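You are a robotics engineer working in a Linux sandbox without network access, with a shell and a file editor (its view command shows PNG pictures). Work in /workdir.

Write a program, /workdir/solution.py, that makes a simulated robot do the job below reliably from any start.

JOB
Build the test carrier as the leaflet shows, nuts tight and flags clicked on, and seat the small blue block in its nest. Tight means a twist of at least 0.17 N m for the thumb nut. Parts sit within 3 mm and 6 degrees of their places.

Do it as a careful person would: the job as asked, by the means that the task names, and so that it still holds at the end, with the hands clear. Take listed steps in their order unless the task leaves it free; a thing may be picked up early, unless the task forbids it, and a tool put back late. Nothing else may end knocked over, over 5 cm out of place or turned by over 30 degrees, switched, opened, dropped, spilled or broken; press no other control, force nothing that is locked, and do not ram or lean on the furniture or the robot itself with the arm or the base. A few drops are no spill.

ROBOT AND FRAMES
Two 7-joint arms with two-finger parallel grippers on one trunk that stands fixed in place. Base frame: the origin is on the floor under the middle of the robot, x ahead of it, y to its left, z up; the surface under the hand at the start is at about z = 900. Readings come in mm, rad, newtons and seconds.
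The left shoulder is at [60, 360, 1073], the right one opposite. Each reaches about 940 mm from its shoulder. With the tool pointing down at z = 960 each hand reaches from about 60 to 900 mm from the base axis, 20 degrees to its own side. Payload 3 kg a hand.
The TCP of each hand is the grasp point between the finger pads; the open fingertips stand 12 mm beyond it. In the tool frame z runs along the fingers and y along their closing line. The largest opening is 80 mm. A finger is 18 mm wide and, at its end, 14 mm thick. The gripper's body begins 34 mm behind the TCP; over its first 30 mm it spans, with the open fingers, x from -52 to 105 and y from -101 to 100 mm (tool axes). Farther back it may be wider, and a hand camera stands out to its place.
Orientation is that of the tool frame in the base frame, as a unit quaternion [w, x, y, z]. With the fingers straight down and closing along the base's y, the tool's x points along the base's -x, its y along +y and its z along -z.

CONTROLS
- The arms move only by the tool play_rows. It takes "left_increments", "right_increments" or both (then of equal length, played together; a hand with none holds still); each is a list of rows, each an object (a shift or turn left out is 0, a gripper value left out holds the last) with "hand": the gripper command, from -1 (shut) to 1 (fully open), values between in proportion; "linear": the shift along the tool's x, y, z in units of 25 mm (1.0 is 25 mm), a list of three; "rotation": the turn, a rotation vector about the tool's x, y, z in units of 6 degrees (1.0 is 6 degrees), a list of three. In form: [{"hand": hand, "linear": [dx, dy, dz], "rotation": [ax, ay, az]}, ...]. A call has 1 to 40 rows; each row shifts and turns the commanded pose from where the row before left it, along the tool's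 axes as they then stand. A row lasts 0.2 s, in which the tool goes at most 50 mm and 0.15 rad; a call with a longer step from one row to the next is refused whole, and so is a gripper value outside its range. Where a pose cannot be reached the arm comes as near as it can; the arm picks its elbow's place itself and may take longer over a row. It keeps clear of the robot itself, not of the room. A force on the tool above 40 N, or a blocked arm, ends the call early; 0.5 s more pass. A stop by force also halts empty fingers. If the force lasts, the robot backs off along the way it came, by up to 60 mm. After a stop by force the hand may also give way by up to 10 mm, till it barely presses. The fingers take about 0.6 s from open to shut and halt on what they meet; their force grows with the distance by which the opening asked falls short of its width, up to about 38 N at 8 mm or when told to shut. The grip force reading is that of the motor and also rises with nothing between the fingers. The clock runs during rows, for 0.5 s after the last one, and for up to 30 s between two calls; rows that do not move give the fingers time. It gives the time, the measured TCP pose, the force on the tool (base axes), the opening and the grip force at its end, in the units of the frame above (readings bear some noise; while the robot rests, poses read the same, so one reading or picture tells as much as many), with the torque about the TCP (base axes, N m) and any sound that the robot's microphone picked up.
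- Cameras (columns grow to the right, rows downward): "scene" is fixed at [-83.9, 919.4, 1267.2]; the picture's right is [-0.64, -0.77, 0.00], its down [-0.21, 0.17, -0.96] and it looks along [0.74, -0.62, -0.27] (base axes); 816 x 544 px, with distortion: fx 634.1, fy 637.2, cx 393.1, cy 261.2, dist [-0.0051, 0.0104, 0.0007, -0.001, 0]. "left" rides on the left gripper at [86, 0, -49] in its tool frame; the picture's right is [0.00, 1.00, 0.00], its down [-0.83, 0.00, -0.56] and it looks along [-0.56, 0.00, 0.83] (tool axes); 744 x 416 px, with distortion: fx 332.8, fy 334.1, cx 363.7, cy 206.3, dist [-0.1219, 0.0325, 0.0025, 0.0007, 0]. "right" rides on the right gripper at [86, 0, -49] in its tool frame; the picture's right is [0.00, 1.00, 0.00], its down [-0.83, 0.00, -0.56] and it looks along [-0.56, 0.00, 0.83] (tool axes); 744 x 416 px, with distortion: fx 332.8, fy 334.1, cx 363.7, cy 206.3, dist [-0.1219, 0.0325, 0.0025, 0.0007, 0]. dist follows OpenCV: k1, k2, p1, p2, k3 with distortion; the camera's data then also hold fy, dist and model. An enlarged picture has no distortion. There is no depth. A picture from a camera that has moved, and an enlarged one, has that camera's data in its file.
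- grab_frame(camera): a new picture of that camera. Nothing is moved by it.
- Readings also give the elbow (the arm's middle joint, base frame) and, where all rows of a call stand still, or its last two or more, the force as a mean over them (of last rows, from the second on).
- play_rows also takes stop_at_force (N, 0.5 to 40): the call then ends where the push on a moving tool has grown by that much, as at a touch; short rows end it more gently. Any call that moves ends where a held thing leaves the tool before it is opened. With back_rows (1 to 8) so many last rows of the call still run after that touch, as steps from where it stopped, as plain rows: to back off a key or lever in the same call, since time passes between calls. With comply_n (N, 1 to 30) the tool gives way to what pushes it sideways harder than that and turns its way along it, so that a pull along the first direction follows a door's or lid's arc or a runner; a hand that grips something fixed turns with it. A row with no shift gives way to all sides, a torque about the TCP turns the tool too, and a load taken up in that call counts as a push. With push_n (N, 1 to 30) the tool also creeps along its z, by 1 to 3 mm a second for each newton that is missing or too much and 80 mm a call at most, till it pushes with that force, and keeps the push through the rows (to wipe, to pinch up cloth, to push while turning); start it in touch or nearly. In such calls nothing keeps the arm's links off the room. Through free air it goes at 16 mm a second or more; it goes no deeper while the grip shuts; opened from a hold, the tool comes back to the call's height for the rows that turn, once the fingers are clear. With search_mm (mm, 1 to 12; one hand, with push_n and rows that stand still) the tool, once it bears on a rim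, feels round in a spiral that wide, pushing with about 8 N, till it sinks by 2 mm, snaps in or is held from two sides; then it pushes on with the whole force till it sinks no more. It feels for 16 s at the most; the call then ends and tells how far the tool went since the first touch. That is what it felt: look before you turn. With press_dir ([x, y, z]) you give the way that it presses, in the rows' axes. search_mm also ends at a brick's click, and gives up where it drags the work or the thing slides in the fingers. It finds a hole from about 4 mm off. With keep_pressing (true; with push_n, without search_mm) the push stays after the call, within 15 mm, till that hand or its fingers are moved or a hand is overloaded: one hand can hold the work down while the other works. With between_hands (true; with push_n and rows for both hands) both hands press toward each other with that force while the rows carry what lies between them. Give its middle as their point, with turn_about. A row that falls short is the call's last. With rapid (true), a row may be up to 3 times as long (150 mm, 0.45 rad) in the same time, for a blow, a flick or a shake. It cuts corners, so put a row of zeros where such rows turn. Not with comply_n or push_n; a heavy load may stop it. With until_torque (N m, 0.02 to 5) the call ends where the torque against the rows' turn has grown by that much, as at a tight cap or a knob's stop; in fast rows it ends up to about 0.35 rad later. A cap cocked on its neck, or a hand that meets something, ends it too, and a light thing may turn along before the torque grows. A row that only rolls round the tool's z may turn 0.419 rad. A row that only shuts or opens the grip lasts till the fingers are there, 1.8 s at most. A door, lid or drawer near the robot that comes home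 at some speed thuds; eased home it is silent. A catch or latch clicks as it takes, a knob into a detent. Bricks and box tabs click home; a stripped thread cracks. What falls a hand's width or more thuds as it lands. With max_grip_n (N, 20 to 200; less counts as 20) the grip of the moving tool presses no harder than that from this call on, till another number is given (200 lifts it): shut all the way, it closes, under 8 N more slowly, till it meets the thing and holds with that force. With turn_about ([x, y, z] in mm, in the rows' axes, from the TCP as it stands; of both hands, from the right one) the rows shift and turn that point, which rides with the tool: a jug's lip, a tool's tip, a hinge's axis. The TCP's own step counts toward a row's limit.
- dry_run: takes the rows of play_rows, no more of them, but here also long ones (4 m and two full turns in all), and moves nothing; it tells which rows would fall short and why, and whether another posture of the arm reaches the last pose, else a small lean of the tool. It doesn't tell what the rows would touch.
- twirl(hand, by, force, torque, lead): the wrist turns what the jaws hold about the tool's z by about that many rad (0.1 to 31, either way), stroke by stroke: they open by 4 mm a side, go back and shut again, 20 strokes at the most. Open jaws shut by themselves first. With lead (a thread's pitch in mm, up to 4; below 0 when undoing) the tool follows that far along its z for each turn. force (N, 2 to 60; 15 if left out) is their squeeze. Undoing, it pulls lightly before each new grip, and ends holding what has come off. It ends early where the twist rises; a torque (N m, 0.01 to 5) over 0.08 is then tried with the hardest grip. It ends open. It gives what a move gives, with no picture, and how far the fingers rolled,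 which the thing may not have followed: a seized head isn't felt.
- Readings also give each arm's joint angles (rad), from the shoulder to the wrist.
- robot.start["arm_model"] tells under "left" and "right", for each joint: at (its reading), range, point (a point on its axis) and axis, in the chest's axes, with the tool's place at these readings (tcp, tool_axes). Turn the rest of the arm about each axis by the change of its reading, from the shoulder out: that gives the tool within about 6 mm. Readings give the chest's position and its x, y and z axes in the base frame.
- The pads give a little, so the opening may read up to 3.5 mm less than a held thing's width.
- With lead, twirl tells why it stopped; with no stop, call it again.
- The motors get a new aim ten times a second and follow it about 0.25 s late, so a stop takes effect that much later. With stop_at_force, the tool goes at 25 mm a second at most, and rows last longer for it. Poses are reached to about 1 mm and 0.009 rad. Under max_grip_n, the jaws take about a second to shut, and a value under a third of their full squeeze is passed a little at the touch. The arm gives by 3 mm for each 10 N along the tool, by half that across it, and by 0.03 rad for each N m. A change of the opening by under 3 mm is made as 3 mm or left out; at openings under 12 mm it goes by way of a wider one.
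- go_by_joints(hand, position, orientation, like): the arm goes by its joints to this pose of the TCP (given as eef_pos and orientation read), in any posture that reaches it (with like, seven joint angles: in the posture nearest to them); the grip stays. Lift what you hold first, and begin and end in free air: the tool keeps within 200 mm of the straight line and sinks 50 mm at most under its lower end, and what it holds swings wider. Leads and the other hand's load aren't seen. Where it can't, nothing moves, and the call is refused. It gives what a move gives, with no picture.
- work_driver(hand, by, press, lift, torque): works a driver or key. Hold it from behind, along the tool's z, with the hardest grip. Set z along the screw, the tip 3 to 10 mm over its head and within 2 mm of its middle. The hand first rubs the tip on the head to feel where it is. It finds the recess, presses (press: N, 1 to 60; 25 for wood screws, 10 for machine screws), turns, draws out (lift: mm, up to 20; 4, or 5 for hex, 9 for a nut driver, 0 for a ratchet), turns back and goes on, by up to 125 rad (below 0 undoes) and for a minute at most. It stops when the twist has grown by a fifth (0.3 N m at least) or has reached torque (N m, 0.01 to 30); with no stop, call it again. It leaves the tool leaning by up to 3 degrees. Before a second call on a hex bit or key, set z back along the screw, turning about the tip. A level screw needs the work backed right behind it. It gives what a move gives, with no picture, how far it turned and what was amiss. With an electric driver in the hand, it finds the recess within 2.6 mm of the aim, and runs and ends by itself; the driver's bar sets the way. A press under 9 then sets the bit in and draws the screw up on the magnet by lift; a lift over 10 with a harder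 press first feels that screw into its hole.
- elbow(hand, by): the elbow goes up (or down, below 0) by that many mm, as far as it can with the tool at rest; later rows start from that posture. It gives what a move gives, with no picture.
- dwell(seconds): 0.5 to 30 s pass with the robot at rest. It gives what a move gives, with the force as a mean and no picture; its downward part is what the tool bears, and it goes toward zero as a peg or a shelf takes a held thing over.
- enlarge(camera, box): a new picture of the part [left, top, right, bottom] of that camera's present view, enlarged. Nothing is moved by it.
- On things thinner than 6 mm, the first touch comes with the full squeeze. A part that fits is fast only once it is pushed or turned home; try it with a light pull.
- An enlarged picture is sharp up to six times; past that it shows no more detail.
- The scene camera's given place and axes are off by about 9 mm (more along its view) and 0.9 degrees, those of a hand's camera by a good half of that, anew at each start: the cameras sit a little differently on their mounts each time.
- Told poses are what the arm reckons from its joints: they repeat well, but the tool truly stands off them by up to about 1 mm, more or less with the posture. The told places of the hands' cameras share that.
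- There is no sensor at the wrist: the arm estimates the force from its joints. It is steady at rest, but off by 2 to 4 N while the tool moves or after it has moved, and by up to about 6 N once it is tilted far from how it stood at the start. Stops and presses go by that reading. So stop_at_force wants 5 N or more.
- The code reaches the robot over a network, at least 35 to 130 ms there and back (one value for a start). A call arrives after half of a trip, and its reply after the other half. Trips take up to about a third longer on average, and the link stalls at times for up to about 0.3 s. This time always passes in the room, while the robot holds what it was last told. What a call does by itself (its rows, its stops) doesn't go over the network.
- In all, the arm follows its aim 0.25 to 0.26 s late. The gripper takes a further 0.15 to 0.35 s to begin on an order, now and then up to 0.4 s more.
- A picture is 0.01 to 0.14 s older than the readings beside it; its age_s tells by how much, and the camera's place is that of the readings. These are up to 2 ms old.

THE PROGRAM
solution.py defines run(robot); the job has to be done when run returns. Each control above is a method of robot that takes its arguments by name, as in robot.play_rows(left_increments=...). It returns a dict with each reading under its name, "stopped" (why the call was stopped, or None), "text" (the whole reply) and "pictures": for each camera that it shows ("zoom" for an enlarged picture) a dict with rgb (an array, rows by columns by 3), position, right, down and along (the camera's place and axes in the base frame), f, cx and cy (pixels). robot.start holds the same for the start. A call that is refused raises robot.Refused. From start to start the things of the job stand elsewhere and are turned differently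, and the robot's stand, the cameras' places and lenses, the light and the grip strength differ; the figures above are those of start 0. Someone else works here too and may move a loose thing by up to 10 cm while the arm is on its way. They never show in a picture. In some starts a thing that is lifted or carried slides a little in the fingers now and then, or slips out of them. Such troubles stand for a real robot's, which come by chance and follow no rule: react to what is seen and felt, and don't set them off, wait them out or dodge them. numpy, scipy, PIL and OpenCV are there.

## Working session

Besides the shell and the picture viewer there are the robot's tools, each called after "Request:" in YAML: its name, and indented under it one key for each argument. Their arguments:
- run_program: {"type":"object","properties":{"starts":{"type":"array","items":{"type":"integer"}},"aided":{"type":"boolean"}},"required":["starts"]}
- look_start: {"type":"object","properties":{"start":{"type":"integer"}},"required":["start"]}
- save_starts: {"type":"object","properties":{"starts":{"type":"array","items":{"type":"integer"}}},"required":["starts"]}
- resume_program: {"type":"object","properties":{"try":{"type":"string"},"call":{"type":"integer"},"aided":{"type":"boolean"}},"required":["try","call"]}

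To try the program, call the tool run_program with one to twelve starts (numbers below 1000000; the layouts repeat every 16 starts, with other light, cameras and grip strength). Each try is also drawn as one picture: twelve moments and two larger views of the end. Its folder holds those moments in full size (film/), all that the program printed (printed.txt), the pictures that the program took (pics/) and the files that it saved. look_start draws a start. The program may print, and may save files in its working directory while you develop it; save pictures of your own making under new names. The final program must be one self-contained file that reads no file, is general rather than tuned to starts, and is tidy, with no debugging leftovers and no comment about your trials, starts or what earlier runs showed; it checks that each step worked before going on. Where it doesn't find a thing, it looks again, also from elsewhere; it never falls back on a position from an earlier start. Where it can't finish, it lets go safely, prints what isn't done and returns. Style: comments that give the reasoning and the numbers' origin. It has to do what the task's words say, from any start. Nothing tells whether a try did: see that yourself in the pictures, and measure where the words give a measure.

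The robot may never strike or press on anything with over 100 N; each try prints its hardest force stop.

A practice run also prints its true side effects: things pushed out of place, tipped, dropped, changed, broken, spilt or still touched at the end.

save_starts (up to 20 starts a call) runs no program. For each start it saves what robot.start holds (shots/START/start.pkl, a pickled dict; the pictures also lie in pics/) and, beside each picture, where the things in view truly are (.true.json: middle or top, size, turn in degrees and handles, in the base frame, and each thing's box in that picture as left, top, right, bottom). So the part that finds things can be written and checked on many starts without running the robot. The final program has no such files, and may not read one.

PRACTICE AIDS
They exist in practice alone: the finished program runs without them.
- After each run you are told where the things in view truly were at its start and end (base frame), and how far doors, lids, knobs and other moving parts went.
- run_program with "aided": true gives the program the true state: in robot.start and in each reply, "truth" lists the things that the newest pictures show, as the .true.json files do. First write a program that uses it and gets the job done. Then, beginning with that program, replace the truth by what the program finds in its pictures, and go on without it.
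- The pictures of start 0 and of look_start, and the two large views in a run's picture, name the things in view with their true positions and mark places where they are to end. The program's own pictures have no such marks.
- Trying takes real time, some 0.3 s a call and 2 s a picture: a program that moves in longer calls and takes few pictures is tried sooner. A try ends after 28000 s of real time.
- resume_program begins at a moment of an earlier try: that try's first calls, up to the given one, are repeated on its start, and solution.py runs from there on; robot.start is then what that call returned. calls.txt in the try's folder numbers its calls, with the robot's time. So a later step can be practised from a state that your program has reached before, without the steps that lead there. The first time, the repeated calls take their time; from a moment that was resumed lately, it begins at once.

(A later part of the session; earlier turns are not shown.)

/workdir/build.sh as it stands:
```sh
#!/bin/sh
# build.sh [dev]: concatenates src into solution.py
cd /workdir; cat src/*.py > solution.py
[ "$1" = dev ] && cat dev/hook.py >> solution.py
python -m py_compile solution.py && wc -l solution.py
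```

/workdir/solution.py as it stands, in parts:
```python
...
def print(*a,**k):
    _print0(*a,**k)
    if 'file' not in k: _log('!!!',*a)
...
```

Request:
run_program:
  starts: [1095,1097,1103,1102,1105,1101,1077,1094]
  aided: true

```text
start 1095: the program ran to its end; ended at 236 s after 100 calls; force stops 0; side effects: none; picture: runs/045_start1095/film.png
truly, at the start (base frame, mm): belt jig middle [611.0, 164.0, 935.0], turned 170.0 degrees; belt bracket middle [605.0, 261.0, 915.0], turned -6.0 degrees; carrier puck middle [657.0, -97.0, 912.0], turned 68.0 degrees; spacer middle [546.0, -68.0, 908.0], turned 31.0 degrees; washer middle [482.0, 194.0, 914.0], turned -103.0 degrees; spacer middle [495.0, 85.0, 908.0], turned -135.0 degrees; washer middle [470.0, 142.0, 914.0], turned -103.0 degrees; small block middle [660.0, 57.0, 922.0], turned -111.0 degrees; thumb nut middle [646.0, -254.0, 913.0], turned 148.0 degrees; sensor flag middle [557.0, 25.0, 913.0], turned -21.0 degrees; thumb nut middle [532.0, -212.0, 913.0], turned 3.0 degrees; sensor flag middle [470.0, -219.0, 913.0], turned -80.0 degrees; parts rest middle [605.0, 261.0, 906.0], turned -6.0 degrees; parts rest middle [476.0, 168.0, 906.0], turned -13.0 degrees; plastic cup middle [750.0, 270.0, 938.0], turned -90.0 degrees; carrier leaflet middle [570.0, 537.0, 1033.0], turned -83.0 degrees
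truly, at the end (base frame, mm): belt jig middle [611.0, 164.0, 935.0], turned 170.0 degrees; belt bracket middle [605.0, 261.0, 915.0], turned -6.0 degrees; carrier puck middle [657.0, -97.0, 912.0], turned 68.0 degrees; spacer middle [546.0, -68.0, 908.0], turned 31.0 degrees; washer middle [482.0, 194.0, 914.0], turned -103.0 degrees; spacer middle [495.0, 85.0, 908.0], turned -135.0 degrees; washer middle [470.0, 142.0, 914.0], turned -103.0 degrees; small block middle [660.0, 57.0, 922.0], turned -111.0 degrees; thumb nut middle [646.0, -254.0, 913.0], turned 148.0 degrees; sensor flag middle [557.0, 25.0, 913.0], turned -21.0 degrees; thumb nut middle [532.0, -212.0, 913.0], turned 3.0 degrees; sensor flag middle [470.0, -219.0, 913.0], turned -80.0 degrees; carrier leaflet middle [570.0, 537.0, 1033.0], turned -83.0 degrees
truly, parts that move: first lane key slides from 0 (shut) to 5 (open) mm: -0 at the start, -0 to -0 on the way, -0 at the end; main switch turns from 0 (shut) to 90 (open) degrees: 0 at the start, 0 to 0 on the way, 0 at the end; second lane key slides from 0 (shut) to 5 (open) mm: -0 at the start, -0 to -0 on the way, -0 at the end; sugar syrup pump slides from 0 (shut) to 13 (open) mm: -0 at the start, -0 to -0 on the way, -0 at the end
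DeadEnd the thumb nut is nowhere to be seen

start 1097: the program ran to its end; ended at 246 s after 97 calls; force stops 0; side effects: none; picture: runs/045_start1097/film.png
truly, at the start (base frame, mm): belt jig middle [475.0, 48.0, 935.0], turned 87.0 degrees; belt bracket middle [526.0, 176.0, 915.0], turned -9.0 degrees; carrier puck middle [450.0, -112.0, 912.0], turned 1.0 degrees; spacer middle [617.0, -235.0, 908.0], turned -54.0 degrees; washer middle [368.0, 125.0, 914.0], turned -84.0 degrees; spacer middle [529.0, -222.0, 908.0], turned 70.0 degrees; washer middle [373.0, 71.0, 914.0], turned -84.0 degrees; small block middle [744.0, -105.0, 922.0], turned -88.0 degrees; thumb nut middle [526.0, -307.0, 913.0], turned -75.0 degrees; sensor flag middle [595.0, -28.0, 913.0], turned 24.0 degrees; thumb nut middle [394.0, -193.0, 913.0], turned -99.0 degrees; sensor flag middle [581.0, -178.0, 913.0], turned 133.0 degrees; plastic cup middle [650.0, 170.0, 938.0], turned -90.0 degrees; parts rest middle [526.0, 176.0, 906.0], turned -9.0 degrees; spirit measure middle [660.0, 280.0, 944.0], turned -90.0 degrees; carrier leaflet middle [477.0, 461.0, 1033.0], turned -84.0 degrees
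truly, at the end (base frame, mm): belt jig middle [475.0, 48.0, 935.0], turned 87.0 degrees; belt bracket middle [526.0, 176.0, 915.0], turned -9.0 degrees; carrier puck middle [450.0, -112.0, 912.0], turned 1.0 degrees; spacer middle [617.0, -235.0, 908.0], turned -54.0 degrees; washer middle [368.0, 125.0, 914.0], turned -84.0 degrees; spacer middle [529.0, -222.0, 908.0], turned 70.0 degrees; washer middle [373.0, 71.0, 914.0], turned -84.0 degrees; small block middle [744.0, -105.0, 922.0], turned -88.0 degrees; thumb nut middle [526.0, -307.0, 913.0], turned -75.0 degrees; sensor flag middle [595.0, -28.0, 913.0], turned 24.0 degrees; thumb nut middle [394.0, -193.0, 913.0], turned -99.0 degrees; sensor flag middle [581.0, -178.0, 913.0], turned 133.0 degrees; carrier leaflet middle [477.0, 461.0, 1033.0], turned -84.0 degrees
truly, parts that move: sugar syrup pump slides from 0 (shut) to 13 (open) mm: -0 at the start, -0 to -0 on the way, -0 at the end; first cup carrier slides from 0 (shut) to 395 (open) mm: 0 at the start, 0 to 0 on the way, 0 at the end
DeadEnd the thumb nut is nowhere to be seen

start 1103: the program ran to its end; ended at 213 s after 96 calls; force stops 0; side effects: none; picture: runs/045_start1103/film.png
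truly, at the start (base frame, mm): belt jig middle [623.0, 32.0, 935.0], turned -100.0 degrees; belt bracket middle [561.0, 160.0, 915.0], turned -14.0 degrees; carrier puck middle [706.0, -183.0, 912.0], turned -153.0 degrees; spacer middle [867.0, -71.0, 908.0], turned -64.0 degrees; washer middle [527.0, 31.0, 914.0], turned -106.0 degrees; spacer middle [547.0, -78.0, 908.0], turned -4.0 degrees; washer middle [513.0, -21.0, 914.0], turned -106.0 degrees; small block middle [769.0, -61.0, 922.0], turned 68.0 degrees; thumb nut middle [501.0, -179.0, 913.0], turned -165.0 degrees; sensor flag middle [732.0, 87.0, 913.0], turned 70.0 degrees; thumb nut middle [572.0, -144.0, 913.0], turned 107.0 degrees; sensor flag middle [605.0, -308.0, 913.0], turned 57.0 degrees; parts rest middle [561.0, 160.0, 906.0], turned -14.0 degrees; carrier leaflet middle [624.0, 427.0, 1033.0], turned -87.0 degrees; plastic cup middle [800.0, 170.0, 938.0], turned -90.0 degrees; parts rest middle [520.0, 5.0, 906.0], turned -16.0 degrees
truly, at the end (base frame, mm): belt jig middle [623.0, 32.0, 935.0], turned -100.0 degrees; belt bracket middle [561.0, 160.0, 915.0], turned -14.0 degrees; carrier puck middle [706.0, -183.0, 912.0], turned -153.0 degrees; spacer middle [867.0, -71.0, 908.0], turned -64.0 degrees; washer middle [527.0, 31.0, 914.0], turned -106.0 degrees; spacer middle [547.0, -78.0, 908.0], turned -4.0 degrees; washer middle [513.0, -21.0, 914.0], turned -106.0 degrees; small block middle [769.0, -61.0, 922.0], turned 68.0 degrees; thumb nut middle [501.0, -179.0, 913.0], turned -165.0 degrees; sensor flag middle [732.0, 87.0, 913.0], turned 70.0 degrees; thumb nut middle [572.0, -144.0, 913.0], turned 107.0 degrees; sensor flag middle [605.0, -308.0, 913.0], turned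 57.0 degrees; carrier leaflet middle [624.0, 427.0, 1033.0], turned -87.0 degrees
truly, parts that move: main switch turns from 0 (shut) to 90 (open) degrees: 0 at the start, 0 to 0 on the way, 0 at the end; first lane key slides from 0 (shut) to 5 (open) mm: -0 at the start, -0 to -0 on the way, -0 at the end
DeadEnd the thumb nut is nowhere to be seen

start 1102: the program ran to its end; ended at 220 s after 99 calls; force stops 0; side effects: none; picture: runs/045_start1102/film.png
truly, at the start (base frame, mm): belt jig middle [474.0, 139.0, 935.0], turned -100.0 degrees; belt bracket middle [416.0, 275.0, 915.0], turned -10.0 degrees; carrier puck middle [781.0, -11.0, 912.0], turned -72.0 degrees; spacer middle [399.0, 25.0, 908.0], turned 41.0 degrees; washer middle [366.0, 131.0, 914.0], turned -90.0 degrees; spacer middle [429.0, -34.0, 908.0], turned -37.0 degrees; washer middle [366.0, 77.0, 914.0], turned -90.0 degrees; small block middle [592.0, 107.0, 922.0], turned 100.0 degrees; thumb nut middle [406.0, -103.0, 913.0], turned 178.0 degrees; sensor flag middle [682.0, 86.0, 913.0], turned -46.0 degrees; thumb nut middle [516.0, -151.0, 913.0], turned 64.0 degrees; sensor flag middle [511.0, -217.0, 913.0], turned 43.0 degrees; parts rest middle [416.0, 275.0, 906.0], turned -10.0 degrees; plastic cup middle [650.0, 320.0, 938.0], turned -90.0 degrees; plastic cup middle [660.0, 200.0, 938.0], turned -90.0 degrees; carrier leaflet middle [467.0, 558.0, 1033.0], turned -84.0 degrees
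truly, at the end (base frame, mm): belt jig middle [474.0, 139.0, 935.0], turned -100.0 degrees; belt bracket middle [416.0, 275.0, 915.0], turned -10.0 degrees; carrier puck middle [781.0, -11.0, 912.0], turned -72.0 degrees; spacer middle [399.0, 25.0, 908.0], turned 41.0 degrees; washer middle [366.0, 131.0, 914.0], turned -90.0 degrees; spacer middle [429.0, -34.0, 908.0], turned -37.0 degrees; washer middle [366.0, 77.0, 914.0], turned -90.0 degrees; small block middle [592.0, 107.0, 922.0], turned 100.0 degrees; thumb nut middle [406.0, -103.0, 913.0], turned 178.0 degrees; sensor flag middle [682.0, 86.0, 913.0], turned -46.0 degrees; thumb nut middle [516.0, -151.0, 913.0], turned 64.0 degrees; sensor flag middle [511.0, -217.0, 913.0], turned 43.0 degrees; carrier leaflet middle [467.0, 558.0, 1033.0], turned -84.0 degrees; parts rest middle [416.0, 275.0, 906.0], turned -10.0 degrees
truly, parts that move: sugar syrup pump slides from 0 (shut) to 13 (open) mm: -0 at the start, -0 to -0 on the way, -0 at the end; main switch turns from 0 (shut) to 90 (open) degrees: 0 at the start, 0 to 0 on the way, 0 at the end; first lane key slides from 0 (shut) to 5 (open) mm: -0 at the start, -0 to -0 on the way, -0 at the end; second lane key slides from 0 (shut) to 5 (open) mm: -0 at the start, -0 to -0 on the way, -0 at the end; first cup carrier slides from 0 (shut) to 395 (open) mm: 0 at the start, 0 to 0 on the way, 0 at the end
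DeadEnd the thumb nut is nowhere to be seen

start 1105: the program ran to its end; ended at 241 s after 97 calls; force stops 0; side effects: none; picture: runs/045_start1105/film.png
truly, at the start (base frame, mm): belt jig middle [638.0, 48.0, 935.0], turned 90.0 degrees; belt bracket middle [599.0, 179.0, 915.0], turned 2.0 degrees; carrier puck middle [648.0, -107.0, 912.0], turned -4.0 degrees; spacer middle [517.0, -118.0, 908.0], turned 74.0 degrees; washer middle [532.0, 105.0, 914.0], turned -101.0 degrees; spacer middle [789.0, 6.0, 908.0], turned 33.0 degrees; washer middle [521.0, 53.0, 914.0], turned -101.0 degrees; small block middle [892.0, 7.0, 922.0], turned -83.0 degrees; thumb nut middle [707.0, -245.0, 913.0], turned 165.0 degrees; sensor flag middle [774.0, -112.0, 913.0], turned -152.0 degrees; thumb nut middle [660.0, -192.0, 913.0], turned 104.0 degrees; sensor flag middle [541.0, -63.0, 913.0], turned 161.0 degrees; parts rest middle [599.0, 179.0, 906.0], turned 2.0 degrees; plastic cup middle [800.0, 220.0, 938.0], turned -90.0 degrees; carrier leaflet middle [611.0, 484.0, 1033.0], turned -85.0 degrees; spirit measure middle [810.0, 330.0, 944.0], turned -90.0 degrees
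truly, at the end (base frame, mm): belt jig middle [638.0, 48.0, 935.0], turned 90.0 degrees; belt bracket middle [599.0, 179.0, 915.0], turned 2.0 degrees; carrier puck middle [648.0, -107.0, 912.0], turned -4.0 degrees; spacer middle [517.0, -118.0, 908.0], turned 74.0 degrees; washer middle [532.0, 105.0, 914.0], turned -101.0 degrees; spacer middle [789.0, 6.0, 908.0], turned 33.0 degrees; washer middle [521.0, 53.0, 914.0], turned -101.0 degrees; small block middle [892.0, 7.0, 922.0], turned -83.0 degrees; thumb nut middle [707.0, -245.0, 913.0], turned 165.0 degrees; sensor flag middle [774.0, -112.0, 913.0], turned -152.0 degrees; thumb nut middle [660.0, -192.0, 913.0], turned 104.0 degrees; sensor flag middle [541.0, -63.0, 913.0], turned 161.0 degrees; carrier leaflet middle [611.0, 484.0, 1033.0], turned -85.0 degrees
truly, parts that move: main switch turns from 0 (shut) to 90 (open) degrees: 0 at the start, 0 to 0 on the way, 0 at the end; first lane key slides from 0 (shut) to 5 (open) mm: -0 at the start, -0 to -0 on the way, -0 at the end
DeadEnd the thumb nut is nowhere to be seen

start 1101: the program ran to its end; ended at 237 s after 96 calls; force stops 0; side effects: none; picture: runs/045_start1101/film.png
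truly, at the start (base frame, mm): belt jig middle [551.0, 84.0, 935.0], turned 12.0 degrees; belt bracket middle [492.0, 197.0, 915.0], turned -14.0 degrees; carrier puck middle [506.0, -190.0, 912.0], turned 101.0 degrees; spacer middle [505.0, -37.0, 908.0], turned -165.0 degrees; washer middle [423.0, 75.0, 914.0], turned -103.0 degrees; spacer middle [709.0, -13.0, 908.0], turned 4.0 degrees; washer middle [412.0, 23.0, 914.0], turned -103.0 degrees; small block middle [802.0, 50.0, 922.0], turned 18.0 degrees; thumb nut middle [775.0, -248.0, 913.0], turned -105.0 degrees; sensor flag middle [763.0, -57.0, 913.0], turned -167.0 degrees; thumb nut middle [631.0, -129.0, 913.0], turned 0.0 degrees; sensor flag middle [408.0, -151.0, 913.0], turned -37.0 degrees; spirit measure middle [710.0, 330.0, 944.0], turned -90.0 degrees; plastic cup middle [700.0, 220.0, 938.0], turned -90.0 degrees; sugar syrup pump middle [922.0, 200.0, 1115.0], slid to -0.0 (shut 0.0, open 13.0); carrier leaflet middle [539.0, 502.0, 1033.0], turned -87.0 degrees
truly, at the end (base frame, mm): belt jig middle [551.0, 84.0, 935.0], turned 12.0 degrees; belt bracket middle [492.0, 197.0, 915.0], turned -14.0 degrees; carrier puck middle [506.0, -190.0, 912.0], turned 101.0 degrees; spacer middle [505.0, -37.0, 908.0], turned -165.0 degrees; washer middle [423.0, 75.0, 914.0], turned -103.0 degrees; spacer middle [709.0, -13.0, 908.0], turned 4.0 degrees; washer middle [412.0, 23.0, 914.0], turned -103.0 degrees; small block middle [802.0, 50.0, 922.0], turned 18.0 degrees; thumb nut middle [775.0, -248.0, 913.0], turned -105.0 degrees; sensor flag middle [763.0, -57.0, 913.0], turned -167.0 degrees; thumb nut middle [631.0, -129.0, 913.0], turned 0.0 degrees; sensor flag middle [408.0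, -151.0, 913.0], turned -37.0 degrees; carrier leaflet middle [539.0, 502.0, 1033.0], turned -87.0 degrees
truly, parts that move: sugar syrup pump slides from 0 (shut) to 13 (open) mm: -0 at the start, -0 to -0 on the way, -0 at the end; first cup carrier slides from 0 (shut) to 395 (open) mm: 0 at the start, 0 to 0 on the way, 0 at the end
DeadEnd the thumb nut is nowhere to be seen

start 1077: the program ran to its end; ended at 220 s after 98 calls; force stops 0; side effects: none; picture: runs/045_start1077/film.png
truly, at the start (base frame, mm): belt jig middle [571.0, 53.0, 935.0], turned -96.0 degrees; belt bracket middle [630.0, 209.0, 915.0], turned 2.0 degrees; carrier puck middle [615.0, -105.0, 912.0], turned -90.0 degrees; spacer middle [531.0, 191.0, 908.0], turned -48.0 degrees; washer middle [465.0, 29.0, 914.0], turned -92.0 degrees; spacer middle [665.0, 134.0, 908.0], turned 9.0 degrees; washer middle [464.0, -25.0, 914.0], turned -92.0 degrees; small block middle [749.0, -37.0, 922.0], turned 94.0 degrees; thumb nut middle [641.0, -265.0, 913.0], turned -103.0 degrees; sensor flag middle [461.0, 176.0, 913.0], turned 83.0 degrees; thumb nut middle [476.0, -85.0, 913.0], turned -38.0 degrees; sensor flag middle [575.0, -259.0, 913.0], turned 49.0 degrees; carrier leaflet middle [571.0, 477.0, 1033.0], turned -83.0 degrees; parts rest middle [630.0, 209.0, 906.0], turned 2.0 degrees; parts rest middle [464.0, 2.0, 906.0], turned -2.0 degrees; spirit measure middle [760.0, 330.0, 944.0], turned -90.0 degrees
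truly, at the end (base frame, mm): belt jig middle [571.0, 53.0, 935.0], turned -96.0 degrees; belt bracket middle [630.0, 209.0, 915.0], turned 2.0 degrees; carrier puck middle [615.0, -105.0, 912.0], turned -90.0 degrees; spacer middle [531.0, 191.0, 908.0], turned -48.0 degrees; washer middle [465.0, 29.0, 914.0], turned -92.0 degrees; spacer middle [665.0, 134.0, 908.0], turned 9.0 degrees; washer middle [464.0, -25.0, 914.0], turned -92.0 degrees; small block middle [749.0, -37.0, 922.0], turned 94.0 degrees; thumb nut middle [641.0, -265.0, 913.0], turned -103.0 degrees; sensor flag middle [461.0, 176.0, 913.0], turned 83.0 degrees; thumb nut middle [476.0, -85.0, 913.0], turned -38.0 degrees; sensor flag middle [575.0, -259.0, 913.0], turned 49.0 degrees; carrier leaflet middle [571.0, 477.0, 1033.0], turned -83.0 degrees
truly, parts that move: main switch turns from 0 (shut) to 90 (open) degrees: 0 at the start, 0 to 0 on the way, 0 at the end; first lane key slides from 0 (shut) to 5 (open) mm: -0 at the start, -0 to -0 on the way, -0 at the end; sugar syrup pump slides from 0 (shut) to 13 (open) mm: -0 at the start, -0 to -0 on the way, -0 at the end
DeadEnd the thumb nut is nowhere to be seen

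start 1094: the program ran to its end; ended at 229 s after 96 calls; force stops 0; side effects: none; picture: runs/045_start1094/film.png
truly, at the start (base frame, mm): belt jig middle [594.0, 76.0, 935.0], turned -105.0 degrees; belt bracket middle [568.0, 214.0, 915.0], turned 0.0 degrees; carrier puck middle [586.0, -89.0, 912.0], turned -172.0 degrees; spacer middle [770.0, 27.0, 908.0], turned -23.0 degrees; washer middle [472.0, 62.0, 914.0], turned -100.0 degrees; spacer middle [492.0, -147.0, 908.0], turned 49.0 degrees; washer middle [462.0, 9.0, 914.0], turned -100.0 degrees; small block middle [808.0, -48.0, 922.0], turned -18.0 degrees; thumb nut middle [719.0, -72.0, 913.0], turned -36.0 degrees; sensor flag middle [463.0, -39.0, 913.0], turned -26.0 degrees; thumb nut middle [555.0, -247.0, 913.0], turned -99.0 degrees; sensor flag middle [671.0, -169.0, 913.0], turned -12.0 degrees; parts rest middle [568.0, 214.0, 906.0], turned 0.0 degrees; carrier leaflet middle [577.0, 464.0, 1033.0], turned -88.0 degrees; plastic cup middle [750.0, 220.0, 938.0], turned -90.0 degrees; parts rest middle [467.0, 36.0, 906.0], turned -10.0 degrees
truly, at the end (base frame, mm): belt jig middle [594.0, 76.0, 935.0], turned -105.0 degrees; belt bracket middle [568.0, 214.0, 915.0], turned 0.0 degrees; carrier puck middle [586.0, -89.0, 912.0], turned -172.0 degrees; spacer middle [770.0, 27.0, 908.0], turned -23.0 degrees; washer middle [472.0, 62.0, 914.0], turned -100.0 degrees; spacer middle [492.0, -147.0, 908.0], turned 49.0 degrees; washer middle [462.0, 9.0, 914.0], turned -100.0 degrees; small block middle [808.0, -48.0, 922.0], turned -18.0 degrees; thumb nut middle [719.0, -72.0, 913.0], turned -36.0 degrees; sensor flag middle [463.0, -39.0, 913.0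], turned -26.0 degrees; thumb nut middle [555.0, -247.0, 913.0], turned -99.0 degrees; sensor flag middle [671.0, -169.0, 913.0], turned -12.0 degrees; carrier leaflet middle [577.0, 464.0, 1033.0], turned -88.0 degrees
truly, parts that move: main switch turns from 0 (shut) to 90 (open) degrees: 0 at the start, 0 to 0 on the way, 0 at the end; first lane key slides from 0 (shut) to 5 (open) mm: -0 at the start, -0 to -0 on the way, -0 at the end; second lane key slides from 0 (shut) to 5 (open) mm: -0 at the start, -0 to -0 on the way, -0 at the end; sugar syrup pump slides from 0 (shut) to 13 (open) mm: -0 at the start, -0 to -0 on the way, -0 at the end
DeadEnd the thumb nut is nowhere to be seen
```

```bash
cd /workdir; grep -c "leant" runs/045_*/log.txt; python - <<'E'
import glob,re,numpy as np
for f in sorted(glob.glob('/workdir/runs/045_*/log.txt')):
    F=np.array([[float(x) for x in m.split(',')] for m in re.findall(r' F \[([^\]]*)\]',open(f).read())])
    print(f[14:27],len(F),np.linalg.norm(F,axis=1).max().round(1))
E
tail -12 runs/045_start1095/log.txt | sed 's/play_ //; s/  */ /g' | cut -c1-130; ./build.sh; cp solution.py /tmp/solution_clean_046.py; cp -r src /tmp/src_046; python -m pyflakes solution.py 2>&1 | head; grep -n -i "debug\|truth\|start [0-9]\|open(" solution.py
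```

```text
runs/045_start1077/log.txt:0
runs/045_start1094/log.txt:0
runs/045_start1095/log.txt:0
runs/045_start1097/log.txt:0
runs/045_start1101/log.txt:0
runs/045_start1102/log.txt:0
runs/045_start1103/log.txt:0
runs/045_start1105/log.txt:0
045_start1077 54 3.4
045_start1094 52 3.3
045_start1095 56 3.8
045_start1097 53 3.8
045_start1101 52 3.5
045_start1102 55 2.8
045_start1103 52 3.1
045_start1105 53 3.7
 #92 look 41 left
 #93 t221 l n40 hand80 [ 599.1 300.5 1239.5 77. -17.5 0.1] F [0.1, 0.6, 0.3] w 80.0 J [-1.1, -0.5, 1.0] sw 144 (9s) 
 #94 t224 l n9 [ 566.8 292. 1110.1 98. -20.1 -0.3] F [1.0, 2.3, 0.1] w 80.0 J [-1.1, -0.7, 1.2] sw 207 (5s) 
 #95 look 42 left
 #96 t227 l n12 hand80 [ 341.3 520. 1309.9 15. 0.1 0.3] F [1.3, 0.9, 0.3] w 80.0 J [-0.8, -0.7, 0.2] sw 59 (4s) 
 #97 t229 l go_by n0 [ 341.5 520. 1310. 15.2 0.1 0.3] F [-1.3, 1.8, -0.1] w 80.0 J [-0.1, -0.7, -0.2] sw 73 (3s) 
 #98 t232 l n9 hand80 [ 515.2 497.5 1110.1 13.2 -19.9 0.2] F [0.4, 1.0, -1.4] w 80.0 J [0.1, -0.4, -0.4] sw 58 (3s) 
 #99 look 43 left
 recheck v41 leaflet MISSING; spirit measure 0.8;
!!! DeadEnd the thumb nut is nowhere to be seen
 #100 t236 l n8 hand80 [ 340.2 520.9 1249.5 14.9 -0.1 -0.3] F [0.6, -0.2, -0.3] w 80.0 J [-0.1, -0.8, -0.2] sw 78 (4s) 
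END [419 real, 35 cpu]
2103 solution.py
python3.13: No module named pyflakes
```

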